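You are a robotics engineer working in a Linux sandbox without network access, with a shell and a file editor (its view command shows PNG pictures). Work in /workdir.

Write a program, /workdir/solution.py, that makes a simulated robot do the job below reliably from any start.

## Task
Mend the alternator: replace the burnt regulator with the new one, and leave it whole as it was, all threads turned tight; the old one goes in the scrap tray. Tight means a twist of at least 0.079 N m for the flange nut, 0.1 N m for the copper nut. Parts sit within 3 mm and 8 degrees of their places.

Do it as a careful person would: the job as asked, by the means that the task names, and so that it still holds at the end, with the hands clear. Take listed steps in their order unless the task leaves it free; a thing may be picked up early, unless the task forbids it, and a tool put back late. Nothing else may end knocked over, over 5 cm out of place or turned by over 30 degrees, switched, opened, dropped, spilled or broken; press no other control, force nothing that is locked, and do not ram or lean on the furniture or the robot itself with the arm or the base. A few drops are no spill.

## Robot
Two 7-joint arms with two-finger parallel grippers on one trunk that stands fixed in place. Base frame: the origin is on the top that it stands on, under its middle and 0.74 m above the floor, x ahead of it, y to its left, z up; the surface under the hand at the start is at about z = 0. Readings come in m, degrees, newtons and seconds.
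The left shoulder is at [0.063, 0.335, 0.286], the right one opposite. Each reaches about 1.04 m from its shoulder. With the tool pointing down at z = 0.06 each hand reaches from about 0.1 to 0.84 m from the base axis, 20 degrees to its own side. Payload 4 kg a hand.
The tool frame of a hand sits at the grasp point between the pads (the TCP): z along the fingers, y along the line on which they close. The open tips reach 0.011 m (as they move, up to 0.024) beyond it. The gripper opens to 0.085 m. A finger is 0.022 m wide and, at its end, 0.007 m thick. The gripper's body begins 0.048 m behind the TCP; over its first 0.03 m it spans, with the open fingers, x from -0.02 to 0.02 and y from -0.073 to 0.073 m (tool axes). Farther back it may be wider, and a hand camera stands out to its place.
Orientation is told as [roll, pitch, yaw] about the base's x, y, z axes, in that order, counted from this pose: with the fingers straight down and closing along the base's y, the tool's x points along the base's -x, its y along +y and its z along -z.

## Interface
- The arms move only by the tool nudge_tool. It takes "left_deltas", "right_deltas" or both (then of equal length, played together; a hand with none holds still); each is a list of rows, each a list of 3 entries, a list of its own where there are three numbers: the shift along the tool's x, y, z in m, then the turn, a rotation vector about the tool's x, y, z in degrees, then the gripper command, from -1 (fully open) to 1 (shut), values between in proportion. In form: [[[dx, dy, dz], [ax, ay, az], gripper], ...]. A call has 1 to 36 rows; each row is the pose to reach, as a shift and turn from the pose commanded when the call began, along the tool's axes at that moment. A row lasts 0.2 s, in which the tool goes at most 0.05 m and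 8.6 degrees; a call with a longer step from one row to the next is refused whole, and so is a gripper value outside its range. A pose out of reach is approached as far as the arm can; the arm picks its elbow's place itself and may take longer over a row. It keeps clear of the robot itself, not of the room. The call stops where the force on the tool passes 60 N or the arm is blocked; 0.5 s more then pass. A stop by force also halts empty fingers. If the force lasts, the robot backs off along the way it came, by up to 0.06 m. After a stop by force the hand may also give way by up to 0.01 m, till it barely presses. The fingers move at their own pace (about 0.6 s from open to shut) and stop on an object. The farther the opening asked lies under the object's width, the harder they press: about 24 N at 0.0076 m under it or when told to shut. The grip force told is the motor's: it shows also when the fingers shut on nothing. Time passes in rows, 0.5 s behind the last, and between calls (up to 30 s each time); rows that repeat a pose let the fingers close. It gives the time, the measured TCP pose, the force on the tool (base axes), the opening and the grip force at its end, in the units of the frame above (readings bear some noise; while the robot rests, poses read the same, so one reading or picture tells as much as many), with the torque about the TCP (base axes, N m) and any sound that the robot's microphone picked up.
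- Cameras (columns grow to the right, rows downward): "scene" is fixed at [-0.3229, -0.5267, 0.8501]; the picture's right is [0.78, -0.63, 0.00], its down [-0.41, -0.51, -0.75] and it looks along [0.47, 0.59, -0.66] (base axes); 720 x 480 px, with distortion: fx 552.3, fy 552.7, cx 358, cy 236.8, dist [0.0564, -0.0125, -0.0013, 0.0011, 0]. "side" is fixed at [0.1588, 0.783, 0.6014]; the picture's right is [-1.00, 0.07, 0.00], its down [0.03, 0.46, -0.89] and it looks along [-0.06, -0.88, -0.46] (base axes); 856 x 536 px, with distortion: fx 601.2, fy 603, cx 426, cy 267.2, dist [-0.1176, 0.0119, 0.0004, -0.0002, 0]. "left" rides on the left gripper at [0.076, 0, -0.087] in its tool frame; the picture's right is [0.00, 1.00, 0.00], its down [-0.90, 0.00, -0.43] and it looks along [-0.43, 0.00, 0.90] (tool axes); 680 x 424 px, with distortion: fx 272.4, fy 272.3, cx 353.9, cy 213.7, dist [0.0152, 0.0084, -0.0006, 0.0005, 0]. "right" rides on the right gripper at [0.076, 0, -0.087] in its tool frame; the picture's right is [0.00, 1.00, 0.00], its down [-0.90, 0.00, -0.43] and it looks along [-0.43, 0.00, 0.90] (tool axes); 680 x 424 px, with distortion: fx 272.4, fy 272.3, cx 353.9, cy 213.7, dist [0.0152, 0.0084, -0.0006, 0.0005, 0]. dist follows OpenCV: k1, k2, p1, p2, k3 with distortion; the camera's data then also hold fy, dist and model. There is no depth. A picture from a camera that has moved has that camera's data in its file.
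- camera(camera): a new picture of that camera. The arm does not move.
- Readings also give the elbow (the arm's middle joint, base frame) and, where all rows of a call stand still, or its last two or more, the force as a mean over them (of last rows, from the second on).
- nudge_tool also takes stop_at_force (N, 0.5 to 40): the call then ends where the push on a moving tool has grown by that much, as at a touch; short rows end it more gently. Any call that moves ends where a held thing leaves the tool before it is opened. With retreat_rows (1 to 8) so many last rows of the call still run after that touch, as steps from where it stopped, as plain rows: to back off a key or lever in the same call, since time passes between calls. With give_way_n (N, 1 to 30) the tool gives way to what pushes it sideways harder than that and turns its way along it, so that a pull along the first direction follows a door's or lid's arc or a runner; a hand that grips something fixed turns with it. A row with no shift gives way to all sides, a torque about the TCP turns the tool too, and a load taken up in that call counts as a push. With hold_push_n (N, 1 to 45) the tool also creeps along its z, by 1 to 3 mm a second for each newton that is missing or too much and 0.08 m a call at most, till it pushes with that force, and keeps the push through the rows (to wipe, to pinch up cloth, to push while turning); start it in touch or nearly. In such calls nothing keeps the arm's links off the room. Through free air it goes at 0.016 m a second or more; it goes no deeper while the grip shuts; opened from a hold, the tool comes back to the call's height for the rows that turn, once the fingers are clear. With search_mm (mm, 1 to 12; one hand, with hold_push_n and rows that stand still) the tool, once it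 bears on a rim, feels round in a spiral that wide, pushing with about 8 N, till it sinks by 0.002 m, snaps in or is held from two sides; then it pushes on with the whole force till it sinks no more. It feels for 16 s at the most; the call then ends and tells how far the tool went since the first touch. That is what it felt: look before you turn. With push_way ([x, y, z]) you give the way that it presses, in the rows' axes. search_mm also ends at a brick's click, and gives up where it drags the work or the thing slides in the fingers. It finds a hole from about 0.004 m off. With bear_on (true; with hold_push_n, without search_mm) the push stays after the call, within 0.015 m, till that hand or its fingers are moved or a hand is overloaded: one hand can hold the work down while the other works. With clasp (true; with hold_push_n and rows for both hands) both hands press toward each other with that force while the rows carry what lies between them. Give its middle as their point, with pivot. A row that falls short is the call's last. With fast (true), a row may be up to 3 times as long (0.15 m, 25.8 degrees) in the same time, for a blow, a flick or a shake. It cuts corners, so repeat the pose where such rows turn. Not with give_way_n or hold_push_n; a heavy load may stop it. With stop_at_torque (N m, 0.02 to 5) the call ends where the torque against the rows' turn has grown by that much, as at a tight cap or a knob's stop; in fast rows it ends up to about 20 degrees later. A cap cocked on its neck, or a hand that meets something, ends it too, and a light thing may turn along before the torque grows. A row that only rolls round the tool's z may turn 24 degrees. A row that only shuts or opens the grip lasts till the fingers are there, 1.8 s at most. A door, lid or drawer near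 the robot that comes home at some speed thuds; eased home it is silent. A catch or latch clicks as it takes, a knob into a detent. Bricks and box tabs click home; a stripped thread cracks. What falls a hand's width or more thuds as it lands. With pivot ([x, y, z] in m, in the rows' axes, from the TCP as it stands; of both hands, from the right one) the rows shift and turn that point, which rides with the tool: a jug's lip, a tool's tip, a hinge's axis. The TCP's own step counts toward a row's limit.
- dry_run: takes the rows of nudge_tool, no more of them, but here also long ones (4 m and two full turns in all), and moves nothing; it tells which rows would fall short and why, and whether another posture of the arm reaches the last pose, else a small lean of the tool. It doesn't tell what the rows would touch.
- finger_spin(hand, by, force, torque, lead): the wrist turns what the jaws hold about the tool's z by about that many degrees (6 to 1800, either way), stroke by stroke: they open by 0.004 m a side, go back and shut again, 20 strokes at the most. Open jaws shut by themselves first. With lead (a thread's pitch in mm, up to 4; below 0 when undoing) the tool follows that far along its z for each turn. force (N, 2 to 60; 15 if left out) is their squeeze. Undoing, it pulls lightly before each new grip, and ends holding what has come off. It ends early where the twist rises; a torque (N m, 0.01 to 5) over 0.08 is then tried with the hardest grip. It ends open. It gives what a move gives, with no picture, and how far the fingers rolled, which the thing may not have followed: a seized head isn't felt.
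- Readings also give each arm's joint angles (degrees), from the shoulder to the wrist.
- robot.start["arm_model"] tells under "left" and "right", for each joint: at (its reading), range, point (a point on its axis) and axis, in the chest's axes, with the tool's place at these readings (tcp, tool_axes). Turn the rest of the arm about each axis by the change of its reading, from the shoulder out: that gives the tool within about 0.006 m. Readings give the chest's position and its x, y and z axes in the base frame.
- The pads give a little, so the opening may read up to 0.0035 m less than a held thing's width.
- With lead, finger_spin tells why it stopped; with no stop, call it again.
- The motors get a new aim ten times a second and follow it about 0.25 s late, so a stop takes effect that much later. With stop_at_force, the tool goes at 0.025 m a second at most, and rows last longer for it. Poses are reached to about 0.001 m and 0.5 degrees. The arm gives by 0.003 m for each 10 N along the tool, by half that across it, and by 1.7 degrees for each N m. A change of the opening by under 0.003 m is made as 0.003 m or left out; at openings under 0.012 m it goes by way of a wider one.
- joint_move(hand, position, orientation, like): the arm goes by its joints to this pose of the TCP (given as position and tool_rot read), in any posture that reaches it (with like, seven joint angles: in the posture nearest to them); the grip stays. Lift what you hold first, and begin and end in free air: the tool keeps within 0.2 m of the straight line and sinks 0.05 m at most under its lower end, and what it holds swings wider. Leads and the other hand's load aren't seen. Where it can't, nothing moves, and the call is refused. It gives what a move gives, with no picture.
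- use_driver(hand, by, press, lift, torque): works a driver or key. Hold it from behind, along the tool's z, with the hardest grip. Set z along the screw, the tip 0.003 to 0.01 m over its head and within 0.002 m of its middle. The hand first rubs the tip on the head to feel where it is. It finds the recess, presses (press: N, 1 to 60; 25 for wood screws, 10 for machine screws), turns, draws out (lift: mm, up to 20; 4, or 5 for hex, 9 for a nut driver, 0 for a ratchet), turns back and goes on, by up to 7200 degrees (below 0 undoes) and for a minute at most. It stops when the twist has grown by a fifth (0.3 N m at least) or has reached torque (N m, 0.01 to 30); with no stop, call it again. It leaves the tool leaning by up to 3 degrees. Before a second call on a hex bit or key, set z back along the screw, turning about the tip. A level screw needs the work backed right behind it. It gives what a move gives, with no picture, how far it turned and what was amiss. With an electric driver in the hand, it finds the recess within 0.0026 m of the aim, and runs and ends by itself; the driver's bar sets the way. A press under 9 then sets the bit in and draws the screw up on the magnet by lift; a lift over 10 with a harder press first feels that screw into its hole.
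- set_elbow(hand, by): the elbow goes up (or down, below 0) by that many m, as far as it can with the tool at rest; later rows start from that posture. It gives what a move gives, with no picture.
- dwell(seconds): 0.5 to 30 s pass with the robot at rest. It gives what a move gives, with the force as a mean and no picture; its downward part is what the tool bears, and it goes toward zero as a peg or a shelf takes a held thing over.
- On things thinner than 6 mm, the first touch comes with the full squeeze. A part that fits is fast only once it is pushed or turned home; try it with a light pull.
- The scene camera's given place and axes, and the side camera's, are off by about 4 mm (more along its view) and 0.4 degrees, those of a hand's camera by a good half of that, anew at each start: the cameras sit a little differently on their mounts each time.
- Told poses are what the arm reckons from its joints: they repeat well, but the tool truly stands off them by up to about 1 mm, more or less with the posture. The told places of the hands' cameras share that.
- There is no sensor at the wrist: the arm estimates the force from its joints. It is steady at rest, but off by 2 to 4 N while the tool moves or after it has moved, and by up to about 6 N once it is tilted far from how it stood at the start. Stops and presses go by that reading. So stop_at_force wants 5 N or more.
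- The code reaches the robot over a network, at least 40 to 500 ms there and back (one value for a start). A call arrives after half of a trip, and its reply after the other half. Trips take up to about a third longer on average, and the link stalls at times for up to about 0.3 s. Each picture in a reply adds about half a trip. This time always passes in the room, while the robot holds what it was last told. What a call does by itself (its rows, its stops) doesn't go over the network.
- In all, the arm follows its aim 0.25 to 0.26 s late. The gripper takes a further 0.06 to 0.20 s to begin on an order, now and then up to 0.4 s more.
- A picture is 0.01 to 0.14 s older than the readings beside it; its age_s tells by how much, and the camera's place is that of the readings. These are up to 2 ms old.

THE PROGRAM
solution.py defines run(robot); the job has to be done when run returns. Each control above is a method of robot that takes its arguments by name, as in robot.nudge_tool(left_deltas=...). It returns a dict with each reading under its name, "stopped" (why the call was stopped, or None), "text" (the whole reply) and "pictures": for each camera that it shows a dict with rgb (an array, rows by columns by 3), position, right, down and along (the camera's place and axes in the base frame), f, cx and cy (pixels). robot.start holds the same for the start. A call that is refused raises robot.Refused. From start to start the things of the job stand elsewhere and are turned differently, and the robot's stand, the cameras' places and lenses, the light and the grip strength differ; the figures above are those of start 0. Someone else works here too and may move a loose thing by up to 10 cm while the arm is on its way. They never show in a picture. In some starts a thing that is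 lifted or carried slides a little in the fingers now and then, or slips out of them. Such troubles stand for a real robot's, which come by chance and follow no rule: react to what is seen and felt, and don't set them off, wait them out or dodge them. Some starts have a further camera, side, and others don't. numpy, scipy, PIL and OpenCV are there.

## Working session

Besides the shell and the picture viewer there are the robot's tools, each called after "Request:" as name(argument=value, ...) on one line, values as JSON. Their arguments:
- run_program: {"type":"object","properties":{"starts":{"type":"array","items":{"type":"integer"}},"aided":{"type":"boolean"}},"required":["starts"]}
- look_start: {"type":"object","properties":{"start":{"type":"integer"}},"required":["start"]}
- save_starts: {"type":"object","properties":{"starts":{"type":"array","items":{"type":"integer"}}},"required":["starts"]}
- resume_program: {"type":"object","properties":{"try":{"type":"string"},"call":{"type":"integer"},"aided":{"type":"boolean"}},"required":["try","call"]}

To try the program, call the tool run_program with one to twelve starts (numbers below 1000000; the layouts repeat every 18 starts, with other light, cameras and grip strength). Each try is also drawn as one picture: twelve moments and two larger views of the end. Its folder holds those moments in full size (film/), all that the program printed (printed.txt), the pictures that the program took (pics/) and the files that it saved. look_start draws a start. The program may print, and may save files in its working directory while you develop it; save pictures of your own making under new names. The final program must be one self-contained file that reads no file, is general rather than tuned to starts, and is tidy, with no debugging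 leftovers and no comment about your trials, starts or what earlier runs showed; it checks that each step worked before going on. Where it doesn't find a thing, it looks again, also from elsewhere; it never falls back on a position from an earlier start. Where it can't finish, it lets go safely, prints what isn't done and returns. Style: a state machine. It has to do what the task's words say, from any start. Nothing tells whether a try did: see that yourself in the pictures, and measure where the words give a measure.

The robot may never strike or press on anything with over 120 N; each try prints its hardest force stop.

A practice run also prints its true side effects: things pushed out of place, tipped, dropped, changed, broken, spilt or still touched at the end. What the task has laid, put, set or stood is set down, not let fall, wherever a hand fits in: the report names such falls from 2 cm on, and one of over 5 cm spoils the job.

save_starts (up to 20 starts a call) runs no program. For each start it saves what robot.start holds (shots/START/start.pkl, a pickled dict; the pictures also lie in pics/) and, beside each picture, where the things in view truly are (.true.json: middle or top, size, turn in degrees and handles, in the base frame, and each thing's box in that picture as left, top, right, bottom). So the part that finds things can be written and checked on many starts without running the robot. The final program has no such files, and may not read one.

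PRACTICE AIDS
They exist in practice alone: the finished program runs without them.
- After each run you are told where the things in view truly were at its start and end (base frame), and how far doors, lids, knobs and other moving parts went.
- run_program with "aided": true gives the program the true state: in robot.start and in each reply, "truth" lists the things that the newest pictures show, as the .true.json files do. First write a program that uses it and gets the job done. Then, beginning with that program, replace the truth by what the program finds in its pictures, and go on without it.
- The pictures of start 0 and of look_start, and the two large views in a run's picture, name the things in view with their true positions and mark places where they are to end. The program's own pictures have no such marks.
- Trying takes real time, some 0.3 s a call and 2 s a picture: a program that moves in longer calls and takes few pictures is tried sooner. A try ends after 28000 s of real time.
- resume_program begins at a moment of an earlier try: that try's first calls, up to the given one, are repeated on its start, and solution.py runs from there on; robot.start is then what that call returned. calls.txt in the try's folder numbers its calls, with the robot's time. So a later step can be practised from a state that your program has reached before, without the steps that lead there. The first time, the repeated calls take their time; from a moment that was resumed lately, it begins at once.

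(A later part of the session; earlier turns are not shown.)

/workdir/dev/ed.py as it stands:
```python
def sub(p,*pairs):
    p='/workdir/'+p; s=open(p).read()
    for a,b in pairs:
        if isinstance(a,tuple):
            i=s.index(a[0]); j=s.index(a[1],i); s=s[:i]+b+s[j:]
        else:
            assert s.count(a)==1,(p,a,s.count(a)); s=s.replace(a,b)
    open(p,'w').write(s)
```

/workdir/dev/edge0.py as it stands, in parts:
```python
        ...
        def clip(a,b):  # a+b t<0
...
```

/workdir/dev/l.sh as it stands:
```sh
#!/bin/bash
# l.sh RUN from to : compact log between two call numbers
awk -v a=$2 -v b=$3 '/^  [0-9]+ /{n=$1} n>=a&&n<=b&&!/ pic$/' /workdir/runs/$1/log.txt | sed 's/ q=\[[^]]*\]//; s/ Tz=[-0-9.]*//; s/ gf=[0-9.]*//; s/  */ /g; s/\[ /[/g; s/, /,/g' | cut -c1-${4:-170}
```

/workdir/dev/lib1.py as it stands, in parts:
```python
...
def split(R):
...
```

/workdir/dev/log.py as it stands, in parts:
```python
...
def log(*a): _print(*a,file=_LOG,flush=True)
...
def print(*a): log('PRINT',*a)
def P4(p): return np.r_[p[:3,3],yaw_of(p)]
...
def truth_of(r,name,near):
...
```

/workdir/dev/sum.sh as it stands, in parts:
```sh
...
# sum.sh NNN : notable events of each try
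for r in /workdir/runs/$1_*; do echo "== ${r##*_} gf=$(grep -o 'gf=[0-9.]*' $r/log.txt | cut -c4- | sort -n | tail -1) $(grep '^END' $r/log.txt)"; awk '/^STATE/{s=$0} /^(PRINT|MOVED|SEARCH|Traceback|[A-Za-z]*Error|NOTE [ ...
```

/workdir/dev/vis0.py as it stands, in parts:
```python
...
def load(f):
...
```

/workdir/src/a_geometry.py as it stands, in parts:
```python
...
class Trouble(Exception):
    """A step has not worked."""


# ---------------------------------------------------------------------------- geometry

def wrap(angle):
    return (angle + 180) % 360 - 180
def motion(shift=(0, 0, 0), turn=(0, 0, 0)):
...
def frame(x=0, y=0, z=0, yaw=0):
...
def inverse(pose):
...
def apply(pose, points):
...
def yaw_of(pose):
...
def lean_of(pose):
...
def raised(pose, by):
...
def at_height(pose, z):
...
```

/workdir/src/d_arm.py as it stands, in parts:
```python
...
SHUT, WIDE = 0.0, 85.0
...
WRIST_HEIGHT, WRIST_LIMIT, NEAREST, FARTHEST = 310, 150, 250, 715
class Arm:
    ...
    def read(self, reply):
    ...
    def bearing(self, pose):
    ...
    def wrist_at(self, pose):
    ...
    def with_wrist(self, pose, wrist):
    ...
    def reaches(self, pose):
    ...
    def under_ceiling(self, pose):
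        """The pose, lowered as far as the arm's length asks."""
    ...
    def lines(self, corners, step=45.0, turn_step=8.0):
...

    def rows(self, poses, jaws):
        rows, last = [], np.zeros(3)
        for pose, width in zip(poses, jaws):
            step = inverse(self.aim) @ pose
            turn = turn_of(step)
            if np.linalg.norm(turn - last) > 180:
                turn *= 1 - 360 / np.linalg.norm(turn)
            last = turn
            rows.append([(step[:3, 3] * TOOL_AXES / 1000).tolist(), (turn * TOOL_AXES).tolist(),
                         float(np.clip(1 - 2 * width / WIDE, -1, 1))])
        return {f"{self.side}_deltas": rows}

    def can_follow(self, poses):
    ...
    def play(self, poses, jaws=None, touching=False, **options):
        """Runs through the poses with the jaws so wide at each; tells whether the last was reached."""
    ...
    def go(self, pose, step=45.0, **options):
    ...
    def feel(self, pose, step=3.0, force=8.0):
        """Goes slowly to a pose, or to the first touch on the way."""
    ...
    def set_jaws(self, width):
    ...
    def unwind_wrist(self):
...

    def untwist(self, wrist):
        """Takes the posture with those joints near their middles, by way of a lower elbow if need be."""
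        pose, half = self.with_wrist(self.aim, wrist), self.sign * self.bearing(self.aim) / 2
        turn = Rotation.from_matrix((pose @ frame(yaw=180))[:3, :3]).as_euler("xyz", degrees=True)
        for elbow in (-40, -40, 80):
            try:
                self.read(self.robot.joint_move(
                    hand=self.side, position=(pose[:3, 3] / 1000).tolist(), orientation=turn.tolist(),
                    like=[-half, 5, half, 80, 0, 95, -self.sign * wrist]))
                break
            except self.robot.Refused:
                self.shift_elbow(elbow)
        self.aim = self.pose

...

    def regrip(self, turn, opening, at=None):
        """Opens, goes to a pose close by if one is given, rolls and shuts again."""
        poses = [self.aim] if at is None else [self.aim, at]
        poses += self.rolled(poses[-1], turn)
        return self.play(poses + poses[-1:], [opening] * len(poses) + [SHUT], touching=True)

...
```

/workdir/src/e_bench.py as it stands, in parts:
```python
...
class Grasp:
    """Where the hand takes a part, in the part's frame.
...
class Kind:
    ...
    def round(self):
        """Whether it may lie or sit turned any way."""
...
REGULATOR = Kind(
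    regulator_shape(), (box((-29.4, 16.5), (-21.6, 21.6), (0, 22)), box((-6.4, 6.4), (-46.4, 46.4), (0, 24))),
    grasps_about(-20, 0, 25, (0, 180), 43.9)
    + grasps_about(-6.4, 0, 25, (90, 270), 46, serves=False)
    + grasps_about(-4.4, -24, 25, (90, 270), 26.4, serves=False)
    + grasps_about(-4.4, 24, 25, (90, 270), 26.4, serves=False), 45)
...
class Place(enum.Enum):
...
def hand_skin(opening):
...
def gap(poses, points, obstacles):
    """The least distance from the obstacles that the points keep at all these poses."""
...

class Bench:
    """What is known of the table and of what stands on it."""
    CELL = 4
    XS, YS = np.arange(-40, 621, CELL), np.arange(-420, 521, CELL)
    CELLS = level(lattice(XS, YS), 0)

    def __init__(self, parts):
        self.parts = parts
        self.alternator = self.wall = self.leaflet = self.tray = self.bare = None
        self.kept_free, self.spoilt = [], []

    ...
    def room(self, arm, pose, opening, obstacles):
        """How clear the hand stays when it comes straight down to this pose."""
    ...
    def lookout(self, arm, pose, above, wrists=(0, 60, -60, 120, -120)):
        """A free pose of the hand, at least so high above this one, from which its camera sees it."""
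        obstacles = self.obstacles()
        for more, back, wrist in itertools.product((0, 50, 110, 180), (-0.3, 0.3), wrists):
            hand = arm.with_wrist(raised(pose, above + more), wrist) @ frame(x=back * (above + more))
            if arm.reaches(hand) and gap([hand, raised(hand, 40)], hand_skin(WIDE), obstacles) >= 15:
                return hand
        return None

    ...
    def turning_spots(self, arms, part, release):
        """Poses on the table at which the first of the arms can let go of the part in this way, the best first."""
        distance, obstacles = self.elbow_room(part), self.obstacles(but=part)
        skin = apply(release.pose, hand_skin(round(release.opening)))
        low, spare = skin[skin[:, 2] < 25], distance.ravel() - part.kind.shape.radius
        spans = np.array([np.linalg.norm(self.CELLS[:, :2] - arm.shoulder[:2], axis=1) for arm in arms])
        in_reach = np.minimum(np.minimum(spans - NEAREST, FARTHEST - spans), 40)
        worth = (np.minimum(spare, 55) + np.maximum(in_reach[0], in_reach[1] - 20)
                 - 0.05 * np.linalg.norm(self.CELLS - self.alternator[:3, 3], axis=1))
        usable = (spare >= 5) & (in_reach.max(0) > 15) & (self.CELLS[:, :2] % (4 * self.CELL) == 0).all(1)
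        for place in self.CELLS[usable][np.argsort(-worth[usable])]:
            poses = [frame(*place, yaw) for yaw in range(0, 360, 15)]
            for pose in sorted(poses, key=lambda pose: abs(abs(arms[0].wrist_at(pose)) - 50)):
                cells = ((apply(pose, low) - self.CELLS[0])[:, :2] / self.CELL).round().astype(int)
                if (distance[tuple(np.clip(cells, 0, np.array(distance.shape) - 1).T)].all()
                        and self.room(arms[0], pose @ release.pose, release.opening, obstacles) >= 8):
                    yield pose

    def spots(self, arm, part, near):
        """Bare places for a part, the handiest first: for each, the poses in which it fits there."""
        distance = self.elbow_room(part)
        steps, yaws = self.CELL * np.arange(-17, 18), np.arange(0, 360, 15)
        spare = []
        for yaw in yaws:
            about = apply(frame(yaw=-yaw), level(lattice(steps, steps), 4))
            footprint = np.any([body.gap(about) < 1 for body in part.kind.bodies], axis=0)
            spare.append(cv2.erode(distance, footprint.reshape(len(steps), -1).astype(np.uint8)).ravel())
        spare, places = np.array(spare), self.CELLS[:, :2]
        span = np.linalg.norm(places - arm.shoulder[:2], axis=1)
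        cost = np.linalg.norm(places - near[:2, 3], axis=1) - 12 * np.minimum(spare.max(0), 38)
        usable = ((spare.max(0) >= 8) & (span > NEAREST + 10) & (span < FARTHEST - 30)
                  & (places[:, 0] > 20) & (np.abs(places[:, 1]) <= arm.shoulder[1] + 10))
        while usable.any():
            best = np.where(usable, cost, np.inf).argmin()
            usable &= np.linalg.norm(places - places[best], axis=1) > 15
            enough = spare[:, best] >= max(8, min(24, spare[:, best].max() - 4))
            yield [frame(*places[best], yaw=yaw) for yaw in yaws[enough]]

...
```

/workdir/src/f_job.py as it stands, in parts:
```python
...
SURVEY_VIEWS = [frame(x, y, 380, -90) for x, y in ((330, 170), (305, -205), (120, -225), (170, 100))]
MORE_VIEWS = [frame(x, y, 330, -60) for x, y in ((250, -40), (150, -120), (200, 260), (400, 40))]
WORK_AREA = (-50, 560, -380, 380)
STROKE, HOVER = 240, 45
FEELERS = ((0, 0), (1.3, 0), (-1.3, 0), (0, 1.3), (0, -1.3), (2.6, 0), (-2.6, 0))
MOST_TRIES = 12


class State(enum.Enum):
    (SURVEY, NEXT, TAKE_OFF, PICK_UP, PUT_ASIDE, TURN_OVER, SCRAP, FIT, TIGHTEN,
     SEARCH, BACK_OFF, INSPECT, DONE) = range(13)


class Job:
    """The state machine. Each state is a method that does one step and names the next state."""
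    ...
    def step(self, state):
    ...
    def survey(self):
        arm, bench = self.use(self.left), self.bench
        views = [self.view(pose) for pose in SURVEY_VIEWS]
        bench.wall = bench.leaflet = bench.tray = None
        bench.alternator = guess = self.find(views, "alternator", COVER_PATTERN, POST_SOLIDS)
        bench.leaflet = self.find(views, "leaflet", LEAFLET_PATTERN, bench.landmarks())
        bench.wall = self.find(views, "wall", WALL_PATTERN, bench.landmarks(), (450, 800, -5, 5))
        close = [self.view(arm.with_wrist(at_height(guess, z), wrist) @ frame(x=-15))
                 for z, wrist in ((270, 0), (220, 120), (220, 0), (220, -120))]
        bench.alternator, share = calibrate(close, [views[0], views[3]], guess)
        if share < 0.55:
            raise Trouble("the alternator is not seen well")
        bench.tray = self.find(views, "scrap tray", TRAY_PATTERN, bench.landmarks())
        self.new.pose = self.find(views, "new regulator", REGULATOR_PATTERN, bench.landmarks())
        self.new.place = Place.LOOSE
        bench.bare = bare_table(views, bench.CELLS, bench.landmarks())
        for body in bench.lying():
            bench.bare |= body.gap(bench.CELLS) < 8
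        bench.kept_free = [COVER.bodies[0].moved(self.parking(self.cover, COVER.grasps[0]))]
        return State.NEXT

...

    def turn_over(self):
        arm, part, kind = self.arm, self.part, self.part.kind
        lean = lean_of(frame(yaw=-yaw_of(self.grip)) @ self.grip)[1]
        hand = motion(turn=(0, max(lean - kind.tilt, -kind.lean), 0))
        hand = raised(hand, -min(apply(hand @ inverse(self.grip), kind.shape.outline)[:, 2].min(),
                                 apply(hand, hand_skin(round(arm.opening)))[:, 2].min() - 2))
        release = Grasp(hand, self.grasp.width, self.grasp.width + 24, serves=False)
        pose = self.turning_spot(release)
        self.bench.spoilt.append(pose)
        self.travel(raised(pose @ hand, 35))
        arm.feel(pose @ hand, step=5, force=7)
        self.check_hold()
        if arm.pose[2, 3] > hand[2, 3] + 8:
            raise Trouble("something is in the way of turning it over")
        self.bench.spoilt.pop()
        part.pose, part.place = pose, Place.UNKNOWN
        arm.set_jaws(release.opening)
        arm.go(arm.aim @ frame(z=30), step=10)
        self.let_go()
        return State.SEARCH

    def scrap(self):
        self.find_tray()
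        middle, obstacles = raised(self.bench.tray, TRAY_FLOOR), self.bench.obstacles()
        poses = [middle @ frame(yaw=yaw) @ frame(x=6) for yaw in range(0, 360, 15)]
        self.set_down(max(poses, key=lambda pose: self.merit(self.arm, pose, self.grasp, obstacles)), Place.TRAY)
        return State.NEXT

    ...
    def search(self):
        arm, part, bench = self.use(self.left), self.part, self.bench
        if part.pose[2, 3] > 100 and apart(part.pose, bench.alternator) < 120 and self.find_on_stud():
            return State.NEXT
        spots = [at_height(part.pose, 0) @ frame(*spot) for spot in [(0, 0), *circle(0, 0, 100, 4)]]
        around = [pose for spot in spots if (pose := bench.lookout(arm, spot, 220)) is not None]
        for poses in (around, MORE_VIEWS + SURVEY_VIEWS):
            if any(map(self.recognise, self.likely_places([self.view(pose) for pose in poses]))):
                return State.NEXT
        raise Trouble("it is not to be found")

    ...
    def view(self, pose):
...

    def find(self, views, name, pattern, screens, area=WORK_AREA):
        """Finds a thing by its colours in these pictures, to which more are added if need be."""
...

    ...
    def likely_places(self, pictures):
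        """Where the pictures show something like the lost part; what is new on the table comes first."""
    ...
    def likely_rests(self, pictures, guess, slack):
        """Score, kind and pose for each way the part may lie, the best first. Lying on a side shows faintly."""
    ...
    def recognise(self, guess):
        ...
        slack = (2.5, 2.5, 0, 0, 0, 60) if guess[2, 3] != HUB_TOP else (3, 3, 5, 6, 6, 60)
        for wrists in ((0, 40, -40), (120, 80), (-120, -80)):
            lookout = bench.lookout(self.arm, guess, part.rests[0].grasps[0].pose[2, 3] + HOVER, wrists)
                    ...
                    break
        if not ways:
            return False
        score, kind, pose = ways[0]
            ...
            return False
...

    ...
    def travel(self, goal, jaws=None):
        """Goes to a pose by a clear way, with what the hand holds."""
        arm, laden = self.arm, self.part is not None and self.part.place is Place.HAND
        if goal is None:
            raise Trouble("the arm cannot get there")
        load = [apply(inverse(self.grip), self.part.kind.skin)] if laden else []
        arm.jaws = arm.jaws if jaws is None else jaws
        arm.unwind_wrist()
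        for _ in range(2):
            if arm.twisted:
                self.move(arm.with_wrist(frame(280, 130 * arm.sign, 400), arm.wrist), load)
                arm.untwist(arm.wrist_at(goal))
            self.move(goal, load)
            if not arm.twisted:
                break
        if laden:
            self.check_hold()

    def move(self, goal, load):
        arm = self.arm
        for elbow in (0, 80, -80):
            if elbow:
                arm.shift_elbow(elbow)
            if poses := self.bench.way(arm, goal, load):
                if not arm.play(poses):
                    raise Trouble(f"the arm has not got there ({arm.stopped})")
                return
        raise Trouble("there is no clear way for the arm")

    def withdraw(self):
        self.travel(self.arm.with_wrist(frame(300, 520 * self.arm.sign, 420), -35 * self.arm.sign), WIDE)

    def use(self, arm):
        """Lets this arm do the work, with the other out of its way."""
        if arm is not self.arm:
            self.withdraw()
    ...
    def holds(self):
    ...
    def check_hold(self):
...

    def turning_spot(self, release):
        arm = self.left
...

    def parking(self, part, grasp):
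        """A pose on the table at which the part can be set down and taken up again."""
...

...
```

```bash
cd /workdir && dev/l.sh 027_start23 1083 1150 200 | grep -v rests | uniq | awk '/dry/{d++; if(d>3) next} !/dry/{d=0} 1' | tail -22; echo; dev/l.sh 027_start6 70 150 230 | awk '/dry/{d++; if(d>3) next} !/dry/{d=0} 1' | head -20; grep -B3 -A1 'forearm' runs/027_start23/log.txt | cut -c1-200 | head
```

```text
 1120 [2714] l 7 [149.7 -120.4 330.1 -59.7] w=85.3 F=[0.3,0.4,-0.1] T abs [539.2 -201.9 0. 26. ] tilt 180 
 1123 [2718] l 14 [200.7 259.6 329. -59.8] w=85.3 F=[0.9,-1.7,0.6] T abs [539.2 -201.9 0. 26. ] tilt 180 
 1126 [2721] l 12 [399.8 38.9 330.1 -60.1] w=85.3 F=[-0.6,0.0,-0.3] T abs [539.2 -201.9 0. 26. ] tilt 180 
 dry left hand would fall short: row 2 (row 2: joint 1 at its end (1 is at the shoulder); short by 0.023 m and 0.0 degrees; another posture of the arm reaches the last pose)
NOTE elbow {'hand': 'left','by': 0.08}
 dry left hand would fall short: row 2 (row 2: joint 1 at its end (1 is at the shoulder); short by 0.023 m and 0.0 degrees; another posture of the arm reaches the last pose)
NOTE elbow {'hand': 'left','by': -0.08}
 dry left hand would fall short: row 2 (row 2: joint 1 at its end (1 is at the shoulder); short by 0.028 m and 0.0 degrees; another posture of the arm reaches the last pose)
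PRINT slip ring guard: there is no clear way for the arm
NOTE UNKNOWN [([0.537,-0.203,0.012],-64.0,180)]
STATE BACK_OFF slip ring guard 180 call 1146 t 2726 cpu 3928
 1147 [2728] l 1 [399.7 39.1 330.5 -60.1] w=85.3 F=[0.7,-1.0,-0.2] T abs [539.2 -201.9 0. 26. ] tilt 180 
 1148 [2731] l 4 [398.2 40.4 374. -60. ] w=85.3 F=[0.2,-0.2,-0.5] T abs [539.2 -201.9 0. 26. ] tilt 180 
STATE SEARCH slip ring guard 180 call 1148 t 2731 cpu 3928
 dry left hand would fall short: row 1 (row 1: joint 1 at its end (1 is at the shoulder); short by 0.025 m and 0.0 degrees; another posture of the arm reaches the last pose)
NOTE elbow {'hand': 'left','by': 0.08}
 dry left hand would fall short: row 1 (row 1: joint 1 at its end (1 is at the shoulder); short by 0.025 m and 0.0 degrees; another posture of the arm reaches the last pose)
NOTE elbow {'hand': 'left','by': -0.08}
 dry left hand would fall short: row 1 (row 1: joint 1 at its end (1 is at the shoulder); short by 0.025 m and 0.0 degrees; another posture of the arm reaches the last pose)
PRINT slip ring guard: there is no clear way for the arm
NOTE UNKNOWN [([0.537,-0.203,0.012],-64.0,180)]
STATE BACK_OFF slip ring guard 180 call 1168 t 2735 cpu 3928

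 70 [168] l 36 [59.7 -130.6 354.6 -138.1] w=12.7 F=[3.1,0.6,1.5] T [-6.8 9.3 -27.6 136.1] tilt 63 
 71 [172] l 16 [15.6 -175.6 80. 165.1] w=12.7 F=[0.7,0.4,1.6] T [-12.5 -0. -24.2 172.9] tilt 79 
 72 [174] l 2 [16.5 -176.3 60.5 165.1] w=12.7 F=[0.0,0.6,1.3] T [-13.1 0.2 -24.2 172.9] tilt 79 
 73 [175] l 1 [16.6 -176.3 60.5 165. ] w=37.3 F=[0.0,0.6,1.5] T abs [24. -280. -2. 55.] tilt 105 
TIP copper nut [16. -176. 0. 165.] ([0.024,-0.28,0.007],105)
 75 [178] l 1 [16.5 -176.3 60.5 165. ] w=37.3 F=[-0.1,0.6,1.4] T abs [24. -280. -2. 55.] tilt 105 
 76 [180] l 5 [16.1 -175.2 105.8 165.1] w=37.3 F=[0.3,-0.2,0.6] T abs [24. -280. -2. 55.] tilt 105 
STATE SEARCH copper nut 0.0 call 76 t 180 cpu 13
 78 [186] l 27 [22.1 -110.3 219.6 -95. ] w=37.3 F=[0.1,1.1,0.2] T abs [24. -280. -2. 55.] tilt 105 
 81 [192] l 10 [-126.3 -101.6 220.2 -46.5] w=37.3 F=[0.3,0.4,0.4] T abs [24. -280. -2. 55.] tilt 105 
 84 [197] l 18 [-70. -298.6 220. -156.5] w=37.3 F=[-0.3,2.4,0.4] T abs [24. -280. -2. 55.] tilt 105 
 dry left hand would fall short: row 7,8,9,10,11,12,13,14,15 (row 7: the arm would meet the other arm; short by 0.013 m and 4.0 degrees; another posture of the arm reaches the last pose)
 dry left hand would fall short: row 7,8,9,10,11,12,13,14,15 (row 7: the arm would meet the other arm; short by 0.012 m and 4.0 degrees; another posture of the arm reaches the last pose)
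 dry left hand would fall short: row 5,6,7,8,9,10,11,12,13,14,15,16 (row 5: the arm would meet the other arm; short by 0.014 m and 4.0 degrees; another posture of the arm reaches the last pose)
NOTE elbow {'hand': 'left','by': 0.08}
 dry left hand would fall short: row 7,8,9,10,11,12,13,14,15 (row 7: the arm would meet the other arm; short by 0.013 m and 4.0 degrees; another posture of the arm reaches the last pose)
 dry left hand would fall short: row 7,8,9,10,11,12,13,14,15 (row 7: the arm would meet the other arm; short by 0.012 m and 4.0 degrees; another posture of the arm reaches the last pose)
 dry left hand would fall short: row 5,6,7,8,9,10,11,12,13,14,15,16 (row 5: the arm would meet the other arm; short by 0.015 m and 4.0 degrees; another posture of the arm reaches the last pose)
NOTE elbow {'hand': 'left','by': -0.08}
 dry left hand would fall short: row 7,8,9,10,11,12,13,14,15 (row 7: the arm would meet the other arm; short by 0.013 m and 4.0 degrees; another posture of the arm reaches the last pose)
    sight flange nut 0.0 1.72 vs guess [-1.3  0.8  0.  -0.  -0.  -0. ] vs true [1.4 2.3 1.  0. ] tilt 0
STATE PUT_ASIDE flange nut 0.0 call 150 t 382 cpu 51
  dry left hand would fall short: row 12, 13, 14, 15, 16, 17 (row 12: joint 4, 7 at its end (1 is at the shoulder); short by 0.025 m and 6.0 degrees; another posture of the arm reaches the last pose)
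  154 [388] l 20 [352.  351.9 170.4  90.2] w=9.9 gf=21.9 F=[2.7, -0.1, 0.1] Tz=-0.08 q=[89, 92, 75, 113, -5, 64, -104] T [  -9.2    0.   -22.6 -178.2] tilt 87 stopped in row 19 (left hand): the arm wa
NOTE tip the arm has not got there (stopped in row 19 (left hand): the arm was blocked (forearm on something outside); the commanded pose is now the measured one)
  157 [398] l 36 [336.2 240.3  88.3 -75. ] w=9.9 gf=22.1 F=[1.6, -1.8, -0.2] Tz=0.13 q=[-75, 84, -32, 127, -39, 45, 171] T [  -9.    -0.1  -23.6 -178. ] tilt 87  
```

```bash
cd /workdir && awk '$1>=1100 && $1<=1200 && /q=/' runs/027_start23/log.txt | sed 's/ w=.*q=/ q=/; s/ T .*//' | cut -c1-120; python3 - <<'E'
import pickle,glob
f=sorted(glob.glob('/workdir/shots/*/start.pkl'))[0]
s=pickle.load(open(f,'rb'))
for j in s['arm_model']['left']['joints'] if 'joints' in s['arm_model']['left'] else [s['arm_model']['left']]: print(j)
E
grep -c untwist runs/024_*/log.txt | tr '\n' ' '
```

```text
  1102 [2686] l 25 [383.7 291.3  79.3 -90.9] q=[33, 28, 36, 128, -31, 33, 117]
  1105 [2696] l 25 [ 406.8 -286.3   79.3  -60.9] q=[68, 71, 38, 28, -36, 86, 10]
  1108 [2699] l 7 [ 306.5 -207.3   79.4  -65.1] q=[84, 54, 38, 72, -33, 64, 22]
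  1111 [2702] l 5 [ 296.8 -167.5   80.1  -64.5] q=[85, 50, 38, 83, -33, 59, 25]
  1114 [2706] l 8 [ 416.3 -262.6   80.2  -59.2] q=[69, 68, 38, 37, -35, 82, 12]
  1117 [2711] l 15 [249.8 -39.7 328.7 -59.8] q=[97, 18, 48, 87, -13, 82, 11]
  1120 [2714] l 7 [ 149.7 -120.4  330.1  -59.7] q=[107, 24, 45, 78, -17, 85, -4]
  1123 [2718] l 14 [200.7 259.6 329.  -59.8] q=[105, -36, 34, 120, 19, 92, -16]
  1126 [2721] l 12 [399.8  38.9 330.1 -60.1] q=[176, -34, 104, 81, 33, 90, -9]
  1147 [2728] l 1 [399.7  39.1 330.5 -60.1] q=[175, -48, 83, 81, 48, 101, -23]
  1148 [2731] l 4 [398.2  40.4 374.  -60. ] q=[175, -40, 90, 74, 41, 101, -15]
  1169 [2737] l 1 [398.1  40.4 374.3 -60.1] q=[175, -36, 96, 74, 36, 98, -11]
  1170 [2739] l 4 [399.9  40.6 375.6 -60.1] q=[175, -36, 96, 74, 36, 99, -11]
  1191 [2746] l 1 [400.   40.6 375.7 -60.1] q=[175, -40, 90, 74, 41, 102, -15]
  1192 [2746] l 4 [400.2  42.  386.8 -60. ] q=[176, -38, 92, 72, 39, 102, -13]
{'at': [29.16, 5.17, -4.35, 73.32, 0.4, 101.56, 146.54], 'range': [[-175.0, 175.0], [-126.0, 126.0], [-175.0, 175.0], [2.0, 145.0], [-175.0, 175.0], [-117.0, 117.0], [-175.0, 175.0]], 'point': [[0.06, 0.33, -0.1283], [0.0626, 0.3347, 0.0], [0.0823, 0.331, 0.2096], [0.0953, 0.3165, 0.4191], [0.2623, 0.1987, 0.4608], [0.3488, 0.1414, 0.482], [0.3487, 0.1413, 0.3145]], 'axis': [[0.0, 0.0, -1.0], [0.4872, 0.8733, 0.0], [0.0787, -0.0439, 0.9959], [0.5518, 0.834, -0.0068], [0.8179, -0.5395, 0.1998], [0.5506, 0.8348, -0.0001], [-0.0005, 0.0003, -1.0]], 'slides': [False, False, False, False, False, False, False], 'tcp': [0.3486, 0.1413, 0.1725], 'tool_axes': [[-1.0, -0.0008, 0.0005], [-0.0008, 1.0, 0.0003], [-0.0005, 0.0003, -1.0]]}
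runs/024_start10/log.txt:17 runs/024_start15/log.txt:0 runs/024_start81/log.txt:0 runs/024_start82/log.txt:15 runs/024_start83/log.txt:5 runs/024_start84/log.txt:4 runs/024_start85/log.txt:0 runs/024_start86/log.txt:0 runs/024_start87/log.txt:1 runs/024_start88/log.txt:0 runs/024_start89/log.txt:1 runs/024_start90/log.txt:0 
```

```bash
cd /workdir && cp -r src bak/src_027 && python3 - <<'E'
import sys; sys.path.insert(0,'dev')
from ed import sub
sub('src/a_geometry.py',
('''    """A step has not worked."""
''','''    """A step has not worked."""


class NoWay(Trouble):
    """The arm cannot get to a pose."""
'''))
sub('src/d_arm.py',
(('    def untwist(self, wrist):','    def regrip('),'''    def untwist(self, pose):
        """Goes to the pose in a posture with those joints near their middles, with a lower elbow if need be."""
        half = self.sign * self.bearing(pose) / 2
        turn = Rotation.from_matrix((pose @ frame(yaw=180))[:3, :3]).as_euler("xyz", degrees=True)
        for elbow in (-0.04, -0.04, 0.08):
            try:
                self.read(self.robot.joint_move(
                    hand=self.side, position=(pose[:3, 3] / 1000).tolist(), orientation=turn.tolist(),
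                    like=[-half, 5, half, 80, 0, 95, -self.sign * self.wrist_at(pose)]))
                break
            except self.robot.Refused:
                self.read(self.robot.set_elbow(hand=self.side, by=elbow))
        self.aim = self.pose

'''),
('''    def rows(self, poses, jaws):''','''    def righting(self, pose):
        """Poses on the way from a leaning pose up to an upright one."""
        upright = self.under_ceiling(frame(*pose[:2, 3], 220, yaw_of(pose)))
        return self.lines([pose, raised(pose, 50), upright], step=20)

    def rows(self, poses, jaws):'''))
sub('src/e_bench.py',
('''class Bench:
    """What is known of the table and of what stands on it."""
''','''WORK_AREA = (-50, 560, -380, 380)


def over_table(point):
    return WORK_AREA[0] < point[0] < WORK_AREA[1] and WORK_AREA[2] - 30 < point[1] < WORK_AREA[3] + 30


class Bench:
    """What is known of the table and of what stands on it."""
'''),
('''            if arm.reaches(hand) and gap([hand, raised(hand, 40)], hand_skin(WIDE), obstacles) >= 15:
''','''            if (arm.reaches(hand) and over_table(hand[:3, 3])
                    and gap([hand, raised(hand, 40)], hand_skin(WIDE), obstacles) >= 15):
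'''),
(('                cells = ((apply(pose, low)','    def spots('),'''                cells = ((apply(pose, low) - self.CELLS[0])[:, :2] / self.CELL).round().astype(int)
                hand = pose @ release.pose
                if (distance[tuple(np.clip(cells, 0, np.array(distance.shape) - 1).T)].all()
                        and over_table(apply(hand, (0, 0, WRIST_HEIGHT)))
                        and self.room(arms[0], hand, release.opening, obstacles) >= 8
                        and gap(arms[0].righting(hand), hand_skin(round(release.opening)), obstacles) >= 8):
                    yield pose

'''))
sub('src/f_job.py',
('WORK_AREA = (-50, 560, -380, 380)\n',''),
('(200, 260), (400, 40))','(290, 270), (400, 40))'),
(('    def turn_over(self):','    def scrap(self):'),'''    def turn_over(self):
        arm, part, release = self.arm, self.part, self.leaning_release()
        pose = self.turning_spot(release)
        hand = pose @ release.pose
        self.bench.spoilt.append(pose)
        *way, upright = arm.righting(hand)
        self.travel(upright)
        lowered = arm.play(way[::-1]) and (arm.feel(hand, step=5, force=7) or arm.pose[2, 3] < hand[2, 3] + 8)
        if lowered and self.holds():
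            self.bench.spoilt.pop()
            part.pose, part.place = pose, Place.UNKNOWN
            arm.set_jaws(release.opening)
            arm.go(arm.aim @ frame(z=30), step=10)
        arm.play(arm.righting(arm.aim))
        if part.place is Place.HAND:
            raise Trouble("it has not been turned over")
        return State.SEARCH

'''),
('''            if any(map(self.recognise, self.likely_places([self.view(pose) for pose in poses]))):
''','''            self.use(self.left)
            pictures = [picture for picture in map(self.view_if_possible, poses) if picture]
            if any(map(self.recognise, self.likely_places(pictures))):
'''),
('''    def find(self, views, name''','''    def view_if_possible(self, pose):
        try:
            return self.view(pose)
        except NoWay:
            return None

    def find(self, views, name'''),
(('        for wrists in ((0, 40, -40)','        if not ways:\n            return False'),'''        above = part.rests[0].grasps[0].pose[2, 3] + HOVER
        arm = self.use(self.right if bench.lookout(self.left, guess, above) is None else self.left)
        for wrists in ((0, 40, -40), (120, 80), (-120, -80)):
            if picture := self.view_if_possible(bench.lookout(arm, guess, above, wrists)):
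                pictures.append(picture)
                ways = self.likely_rests(pictures, guess, slack)
                if not ways or not 0.7 <= ways[0][0] <= max([1.1] + [way[0] for way in ways[1:]]) + 0.25:
                    break
'''),
(('        if goal is None:\n','    def withdraw(self):'),'''        if goal is None:
            raise NoWay("the arm cannot get there")
        load = [apply(inverse(self.grip), self.part.kind.skin)] if laden else []
        arm.jaws = arm.jaws if jaws is None else jaws
        arm.unwind_wrist()
        for again in (False, True):
            if again or arm.twisted:
                self.untwist(arm.wrist_at(goal), load)
            there = self.move(goal, load)
            if there and not arm.twisted:
                break
        if not there:
            raise NoWay("there is no clear way for the arm")
        if laden:
            self.check_hold()

    def move(self, goal, load):
        """Goes to the goal if there is a clear way, and tells whether there is."""
        poses = self.bench.way(self.arm, goal, load)
        if poses and not self.arm.play(poses):
            raise Trouble(f"the arm has not got there ({self.arm.stopped})")
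        return bool(poses)

    def untwist(self, wrist, load):
        """Gives the arm an easy posture, high above the things."""
        arm, hub = self.arm, frame(280, 130 * self.arm.sign, 400)
        if not self.move(arm.with_wrist(hub, arm.wrist), load):
            arm.go(arm.under_ceiling(at_height(arm.aim, hub[2, 3])))
        if arm.pose[2, 3] > 340:
            arm.untwist(arm.with_wrist(hub, wrist))

'''),
(('    def turning_spot(self, release):','    def parking('),'''    def leaning_release(self):
        """How the hand stands over the table when it lets the tipped part tumble upright."""
        kind, lean = self.part.kind, lean_of(frame(yaw=-yaw_of(self.grip)) @ self.grip)[1]
        hand = motion(turn=(0, max(lean - kind.tilt, -kind.lean), 0))
        lowest = min(apply(hand @ inverse(self.grip), kind.shape.outline)[:, 2].min(),
                     apply(hand, hand_skin(round(self.arm.opening)))[:, 2].min() - 2)
        return Grasp(raised(hand, -lowest), self.grasp.width, self.grasp.width + 24, serves=False)

    def turning_spot(self, release):
        arm = self.left
        for pose in itertools.islice(self.bench.turning_spots((arm, self.right), self.part, release), 150):
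            way = arm.righting(pose @ release.pose)[::-1]
            if arm.can_follow(arm.lines([arm.aim, at_height(arm.aim, 200), *way, pose @ release.pose])):
                return pose
        raise Trouble("there is no room to turn it over")

'''))
E
cat > dev/tip.py <<'E'


# dev: let each part fall with a lean, then have the program recover it at once
_rng=np.random.default_rng()
class TipJob(Job):
    tips=collections.Counter(); fails=0; lost=set(); N=2
    def tip(self):
        part,arm=self.part,self.arm; self.tips[part]+=1; self.fails=0
        big=part.rests[0] is REGULATOR
        hand=motion((0,0,_rng.uniform(130,170) if big else _rng.uniform(50,70)),(0,-(_rng.uniform(35,50) if big else _rng.uniform(70,85)),0))
        self.bench.kept_free=[]
        pose=self.turning_spot(Grasp(hand,self.grasp.width,self.grasp.width+24,False))
        *way,up=arm.righting(pose@hand); self.travel(up); arm.play(way[::-1]); arm.go(pose@hand)
        arm.set_jaws(self.grasp.width+24); arm.robot.dwell(seconds=1.5)
        part.pose,part.place=pose,Place.UNKNOWN; arm.play(arm.righting(arm.aim))
        t=truth_of(arm.robot.last,part.name,pose); log('TIP',part.name,P4(pose),t and (t['centre'],t['tilt']))
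        return State.SEARCH
    def wants(self): return self.tips[self.part]<self.N and self.part is not self.cover and self.arm is self.left and self.grasp.serves and not self.part.kind.tilt
    def put_aside(self): return self.tip() if self.wants() else Job.put_aside(self)
    def scrap(self): return self.tip() if self.wants() else Job.scrap(self)
    def fit(self):
        if self.wants(): return self.tip()
        return State.DONE
    def next(self):
        p=self.part
        if p is not None and p not in self.lost and p is not self.cover and p.place is Place.LOOSE and self.tips[p] and (p.kind.tilt or self.tips[p]<self.N or self.state0=='SEARCH'): return State.PICK_UP
        if self.burnt in self.lost: self.burnt.place=Place.TRAY
        if self.new in self.lost: return State.DONE
        return Job.next(self)
    def run(self):
        state=State.SURVEY; self.state0=None
        while state is not State.DONE:
            try:
                new=self.step(state)
            except (Trouble,self.arm.robot.Refused) as e:
                print(self.part and self.part.name,e); new=State.BACK_OFF
            if state is not State.NEXT: self.state0=state.name
            if new is State.SEARCH:
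                self.fails+=1+2*(state is State.BACK_OFF and self.state1=='SEARCH')
                if self.fails>7:
                    log('NOTE LOST',self.part.name); self.lost.add(self.part); self.part.place=Place.LOOSE; self.part.pose=frame(900,0,0); self.fails=0; new=State.NEXT
            self.state1=state.name; state=new
DevJob=TipJob
E
cat > dev/ts.sh <<'E'
#!/bin/bash
# ts.sh NNN : compact story of tip runs
for r in /workdir/runs/$1_*; do echo "== ${r##*_}"; python3 - $r/log.txt <<'P'
import sys,re
out=[];last=None
for l in open(sys.argv[1]):
    l=l.rstrip()
    if l.startswith('TIP'): out.append('\n'+re.sub(r'\[[^]]*\] ','',l,1)[4:])
    elif l.startswith('    rests'): last=l
    elif l.startswith('STATE'):
        w=l.split(); s=w[1]
        if last and s=='PICK_UP':
            m=re.search(r'rests (\d) \[\(([\d.]+), ([\d.]+), \[([-\d.]+), ([-\d.]+)',last); t=re.search(r'true \(\[(-?\d+), (-?\d+), -?\d+\], (\d+)',last)
            if m: out.append('{%s:%s/%s%s}'%(m[2],m[3],m[1],' T%s d%.0f'%(t[3],((float(m[4])-int(t[1]))**2+(float(m[5])-int(t[2]))**2)**.5) if t else ' T?'))
            last=None
        if s in('TURN_OVER',): out.append('TURN@'+w[w.index('call')+1])
        if s in('PUT_ASIDE','SCRAP','FIT'): out.append(s[:3].lower())
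    elif l.startswith('PRINT'): out.append('!'+' '.join(l.split()[-6:])[:50])
    elif l.startswith('NOTE LOST'): out.append('LOST')
    elif re.match(r'\w*Error|END',l): out.append('\n'+l[:200])
    elif 'blocked' in l: out.append('BLOCKED@'+l.split()[0])
print(' '.join(out))
P
done
E
chmod +x dev/ts.sh; dev/b.sh dev/log.py dev/tip.py; python3 -m pyflakes solution.py 2>/dev/null | head; python3 -c "
import sys; sys.path.insert(0,'/workdir'); import os; os.chdir('/workdir/tmp'); import solution"
```

```text
(no output)
```

Request:
run_program(starts=[6,13], aided=true)

```text
start 6: the program ran to its end; ended at 3831 s after 1671 calls; force stops 0; side effects: al guard on the floor; al regulator is still touched; al burnt was dropped, not set down; al regulator was dropped, not set down; picture: runs/028_start6/film.png
truly, at the start (base frame, m): new regulator middle [0.085, -0.112, 0.012], turned -59.0 degrees; alternator cover middle [0.2, 0.02, 0.153], turned -90.0 degrees; insulating bush middle [0.235, 0.05, 0.167], turned -90.0 degrees; flange nut middle [0.174, 0.06, 0.165], turned -90.0 degrees; flange nut middle [0.174, -0.02, 0.165], turned -90.0 degrees; copper nut middle [0.235, 0.05, 0.177], turned -90.0 degrees; burnt regulator middle [0.167, 0.02, 0.146], turned -90.0 degrees; scrap top [0.23, -0.198, 0.004], turned -89.0 degrees; alternator leaflet middle [0.452, 0.077, 0.133], turned -99.0 degrees; scrap tray middle [0.23, -0.198, 0.015], turned -89.0 degrees
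truly, at the end (base frame, m): new regulator middle [0.315, 0.312, 0.032], turned -135.0 degrees; alternator cover middle [0.384, -0.22, 0.024], turned -90.0 degrees; insulating bush middle [0.303, 0.224, 0.006], turned 15.0 degrees; flange nut middle [0.396, -0.176, 0.006], turned 102.0 degrees; copper nut middle [0.281, 0.179, 0.005], turned 150.0 degrees; burnt regulator middle [0.227, -0.189, 0.016], turned -45.0 degrees; scrap top [0.23, -0.198, 0.004], turned -89.0 degrees; alternator leaflet middle [0.453, 0.077, 0.133], turned -99.0 degrees; camshaft rest middle [0.323, 0.695, 0.02], turned 0.0 degrees; camshaft middle [0.268, 0.695, 0.041], turned 0.0 degrees; clear lid middle [0.24, -0.545, 0.032], turned -90.0 degrees; grey relay middle [0.105, -0.55, 0.026], turned -90.0 degrees; black relay middle [0.105, -0.61, 0.026], turned -90.0 degrees
end FIT new regulator 3831

start 13: the program ran to its end; ended at 3241 s after 1734 calls; force stops 0; side effects: al regulator is still touched; picture: runs/028_start13/film.png
truly, at the start (base frame, m): new regulator middle [0.11, -0.121, 0.012], turned -138.0 degrees; slip ring guard middle [0.198, 0.07, 0.146], turned -90.0 degrees; alternator cover middle [0.2, 0.07, 0.153], turned -90.0 degrees; insulating bush middle [0.235, 0.1, 0.167], turned -90.0 degrees; flange nut middle [0.174, 0.11, 0.165], turned -90.0 degrees; flange nut middle [0.174, 0.03, 0.165], turned -90.0 degrees; copper nut middle [0.235, 0.1, 0.177], turned -90.0 degrees; burnt regulator middle [0.167, 0.07, 0.146], turned -90.0 degrees; scrap top [0.289, -0.16, 0.004], turned -92.0 degrees; alternator leaflet middle [0.491, 0.019, 0.133], turned -86.0 degrees; scrap tray middle [0.289, -0.16, 0.015], turned -92.0 degrees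; bearing cap middle [0.435, -0.26, 0.01], turned -92.0 degrees
truly, at the end (base frame, m): 
end FIT new regulator 3241
```

```bash
cd /workdir; dev/ts.sh 028 | cut -c1-700; cat runs/028_start6/printed.txt | tail -5 | cut -c1-300
```

```text
== start13
put BLOCKED@60 BLOCKED@61 
copper nut ([0.307, 0.431, 0.007], 103) {104:1.55/2 T103 d2} TURN@98 {0.0:1.74/2 T0 d1} put 
copper nut ([0.401, 0.211, 0.01], 103) !it is not to be found !it is not to be found !it is not to be found LOST put 
insulating bush None {0.0:1.86/1 T?} put 
insulating bush ([0.351, 0.261, 0.006], 180) {0.0:1.9/1 T180 d0} put put 
flange nut None {0.0:1.4/3 T?} put 
flange nut None {104:1.06/3 T?} TURN@569 {0.0:1.39/2 T?} !the fingers have not taken it {0.0:1.38/2 T?} put put 
flange nut None !it is not to be found !it is not to be found {104:1.36/1 T?} !no hand can get at it LOST put put 
slip ring guard None {90:1.2/3 T?} put !no clear way for the arm {90:1.21/3 T?} TURN@1007 BLOCKED@1012 !it has not been turned over put TURN@1027 {0.0:1.55/1 T?} !no clear way for the arm {0.0:1.26/2 T?} !no clear way for the arm {180:0.91/3 T?} !the fingers have not taken it !it is not to be found LOST scr 
burnt regulator None {180:1.54/1 T?} !no clear way for the arm {180:1.34/1 T?} !no clear way for the arm !it is not to be found !it is not to be found LOST {180:0.42/1 T?} fit 
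new regulator None {180:1.08/1 T?} put !lie where it was set down {180:0.91/3 T?} !the fingers have not taken it {0.0:1.4/1 T?} put fit 
new regulator None {0.0:1.48/2 T?} fit 
END t 3240.7
== start6
put 
copper nut None {180:1.82/1 T?} TURN@99 {104:1.58/1 T103 d1} TURN@134 {0.0:1.8/1 T0 d1} put 
copper nut ([-0.005, -0.112, 0.007], 105) {104:1.7/1 T105 d1} TURN@246 {0.0:1.85/1 T0 d1} put put 
insulating bush ([0.398, -0.227, 0.006], 0) {0.0:1.84/1 T0 d1} put 
insulating bush ([0.378, -0.216, 0.006], 0) {0.0:1.89/1 T0 d1} put put 
flange nut ([0.065, -0.173, 0.004], 0) {0.0:1.23/3 T0 d1} put 
flange nut ([0.03, -0.166, 0.006], 103) {104:1.17/3 T103 d0} TURN@459 {0.0:1.59/1 T0 d1} put put 
flange nut ([0.383, -0.264, 0.004], 0) {0.0:1.44/2 T0 d1} put 
flange nut ([0.398, -0.177, 0.006], 105) {104:1.18/3 T105 d1} !no hand can get at it {104:1.09/3 T105 d1} !no hand can get at it {180:0.95/3 T105 d1} !the fingers have not taken it {0.0:0.94/3 T96 d1} !it is not where it was !it is not to be found LOST put put 
slip ring guard None !it is not to be found !it is not to be found !it is not to be found LOST scr 
burnt regulator ([0.243, 0.327, 0.195], 7) !it is not to be found {0.0:1.0/3 T12 d7} scr 
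burnt regulator ([0.24, 0.329, 0.196], 11) {180:1.6/1 T180 d0} put scr fit 
new regulator ([0.248, 0.336, 0.012], 0) {0.0:1.45/1 T0 d4} put fit 
new regulator ([0.231, 0.355, 0.012], 180) {180:1.46/1 T180 d2} TURN@1597 {0.0:1.43/1 T0 d6} put fit 
END t 3831.0
end FIT new regulator 3831<stdin>:5: DeprecationWarning: 'count' is passed as positional argument
<stdin>:5: DeprecationWarning: 'count' is passed as positional argument
```

```bash
cd /workdir && sed -i 's/re.sub(r.\\\[\[^\]\]\*\\\] .,..,l,1)/re.sub(r"\\[[^]]*\\] ","",l,count=1)/' dev/ts.sh; f=runs/028_start13/log.txt; grep -E '^(SURVEY|TIP)' $f | cut -c1-200; grep blocked $f | sed 's/ w=.*q=/ q=/' | cut -c1-260; grep -E 'places' $f | sed -n '2,8p' | cut -c1-250; grep '^STATE' $f | awk '{print $NF}' | tail -1
```

```text
SURVEY [199.5  70.    0.    0. ] [492.5  12.5   0.    3. ] [ 290.  -157.5    0.    -1.5] [ 115.  -125.     0.   -47.5] [-3.4  1.1  1.9]
TIP copper nut [352. 368.   0.  90.] ([0.307, 0.431, 0.007], 103)
TIP copper nut [352. 320.   0.  90.] ([0.401, 0.211, 0.01], 103)
TIP insulating bush [352. 368.   0.  90.] None
TIP insulating bush [352. 320.   0.  90.] ([0.351, 0.261, 0.006], 180)
TIP flange nut [352. 368.   0.  90.] None
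TIP flange nut [352. 320.   0.  90.] None
TIP flange nut [352. 336.   0.  90.] None
TIP slip ring guard [ 240. -320.    0.  -45.] None
TIP burnt regulator [ 208. -320.    0. -120.] None
TIP new regulator [ 208. -320.    0. -120.] None
TIP new regulator [ 144. -208.    0.  -60.] None
  60 [159] l 13 [349.2 367.3 108.9  91. ] q=[86, 92, 67, 114, -9, 59, -109] T [-12.8   0.3 -23.6 175. ] tilt 82 stopped in row 13 (left hand): the arm was blocked (forearm on something outside); the commanded pose is now the measured one 
  61 [160] l 3 [347.  366.6 104.9  92.1] q=[86, 92, 67, 114, -10, 59, -110] T [-12.6   1.  -23.5 173.9] tilt 82 stopped in row 2 (left hand): the arm was blocked (forearm on something outside); the commanded pose is now the measured one 
  1012 [1873] l 5 [  -8.7 -150.5   33.8  149.6] q=[52, 95, -74, 56, 25, 93, 110]  stopped in row 5 (left hand): the arm was blocked (upper arm on something outside); the commanded pose is now the measured one 
    places [[349.0, 377.0, 0.0], [445.0, 267.0, 0.0], [245.0, 279.0, 0.0], [247.0, 439.0, 0.0], [177.0, 397.0, 0.0], [271.0, 239.0, 0.0]] true [([349, 378, 5], 0)]
    places [[259.0, 221.0, 0.0], [157.0, 223.0, 0.0], [257.0, 409.0, 0.0], [197.0, 367.0, 0.0], [193.0, 271.0, 0.0], [159.0, 411.0, 0.0]] true [([401, 211, 10], 103)]
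    places [[305.0, 331.0, 0.0], [173.0, 399.0, 0.0], [99.0, 71.0, 0.0], [255.0, 195.0, 0.0], [407.0, 277.0, 0.0], [291.0, 335.0, 0.0]] true [([401, 211, 10], 103)]
    places [[159.0, 223.0, 0.0], [197.0, 367.0, 0.0], [193.0, 269.0, 0.0], [259.0, 221.0, 0.0], [163.0, 417.0, 0.0], [289.0, 123.0, 0.0]] true [([401, 211, 10], 103)]
    places [[311.0, 337.0, 0.0], [175.0, 399.0, 0.0], [395.0, 277.0, 0.0], [255.0, 195.0, 0.0], [293.0, 337.0, 0.0], [99.0, 73.0, 0.0]] true [([401, 211, 10], 103)]
    places [[259.0, 223.0, 0.0], [191.0, 269.0, 0.0], [157.0, 223.0, 0.0], [263.0, 417.0, 0.0], [199.0, 365.0, 0.0], [193.0, -77.0, 0.0]] true [([401, 211, 10], 103)]
    places [[307.0, 331.0, 0.0], [171.0, 401.0, 0.0], [407.0, 275.0, 0.0], [393.0, 269.0, 0.0], [291.0, 335.0, 0.0], [101.0, 71.0, 0.0]] true [([401, 211, 10], 103)]
3069
```

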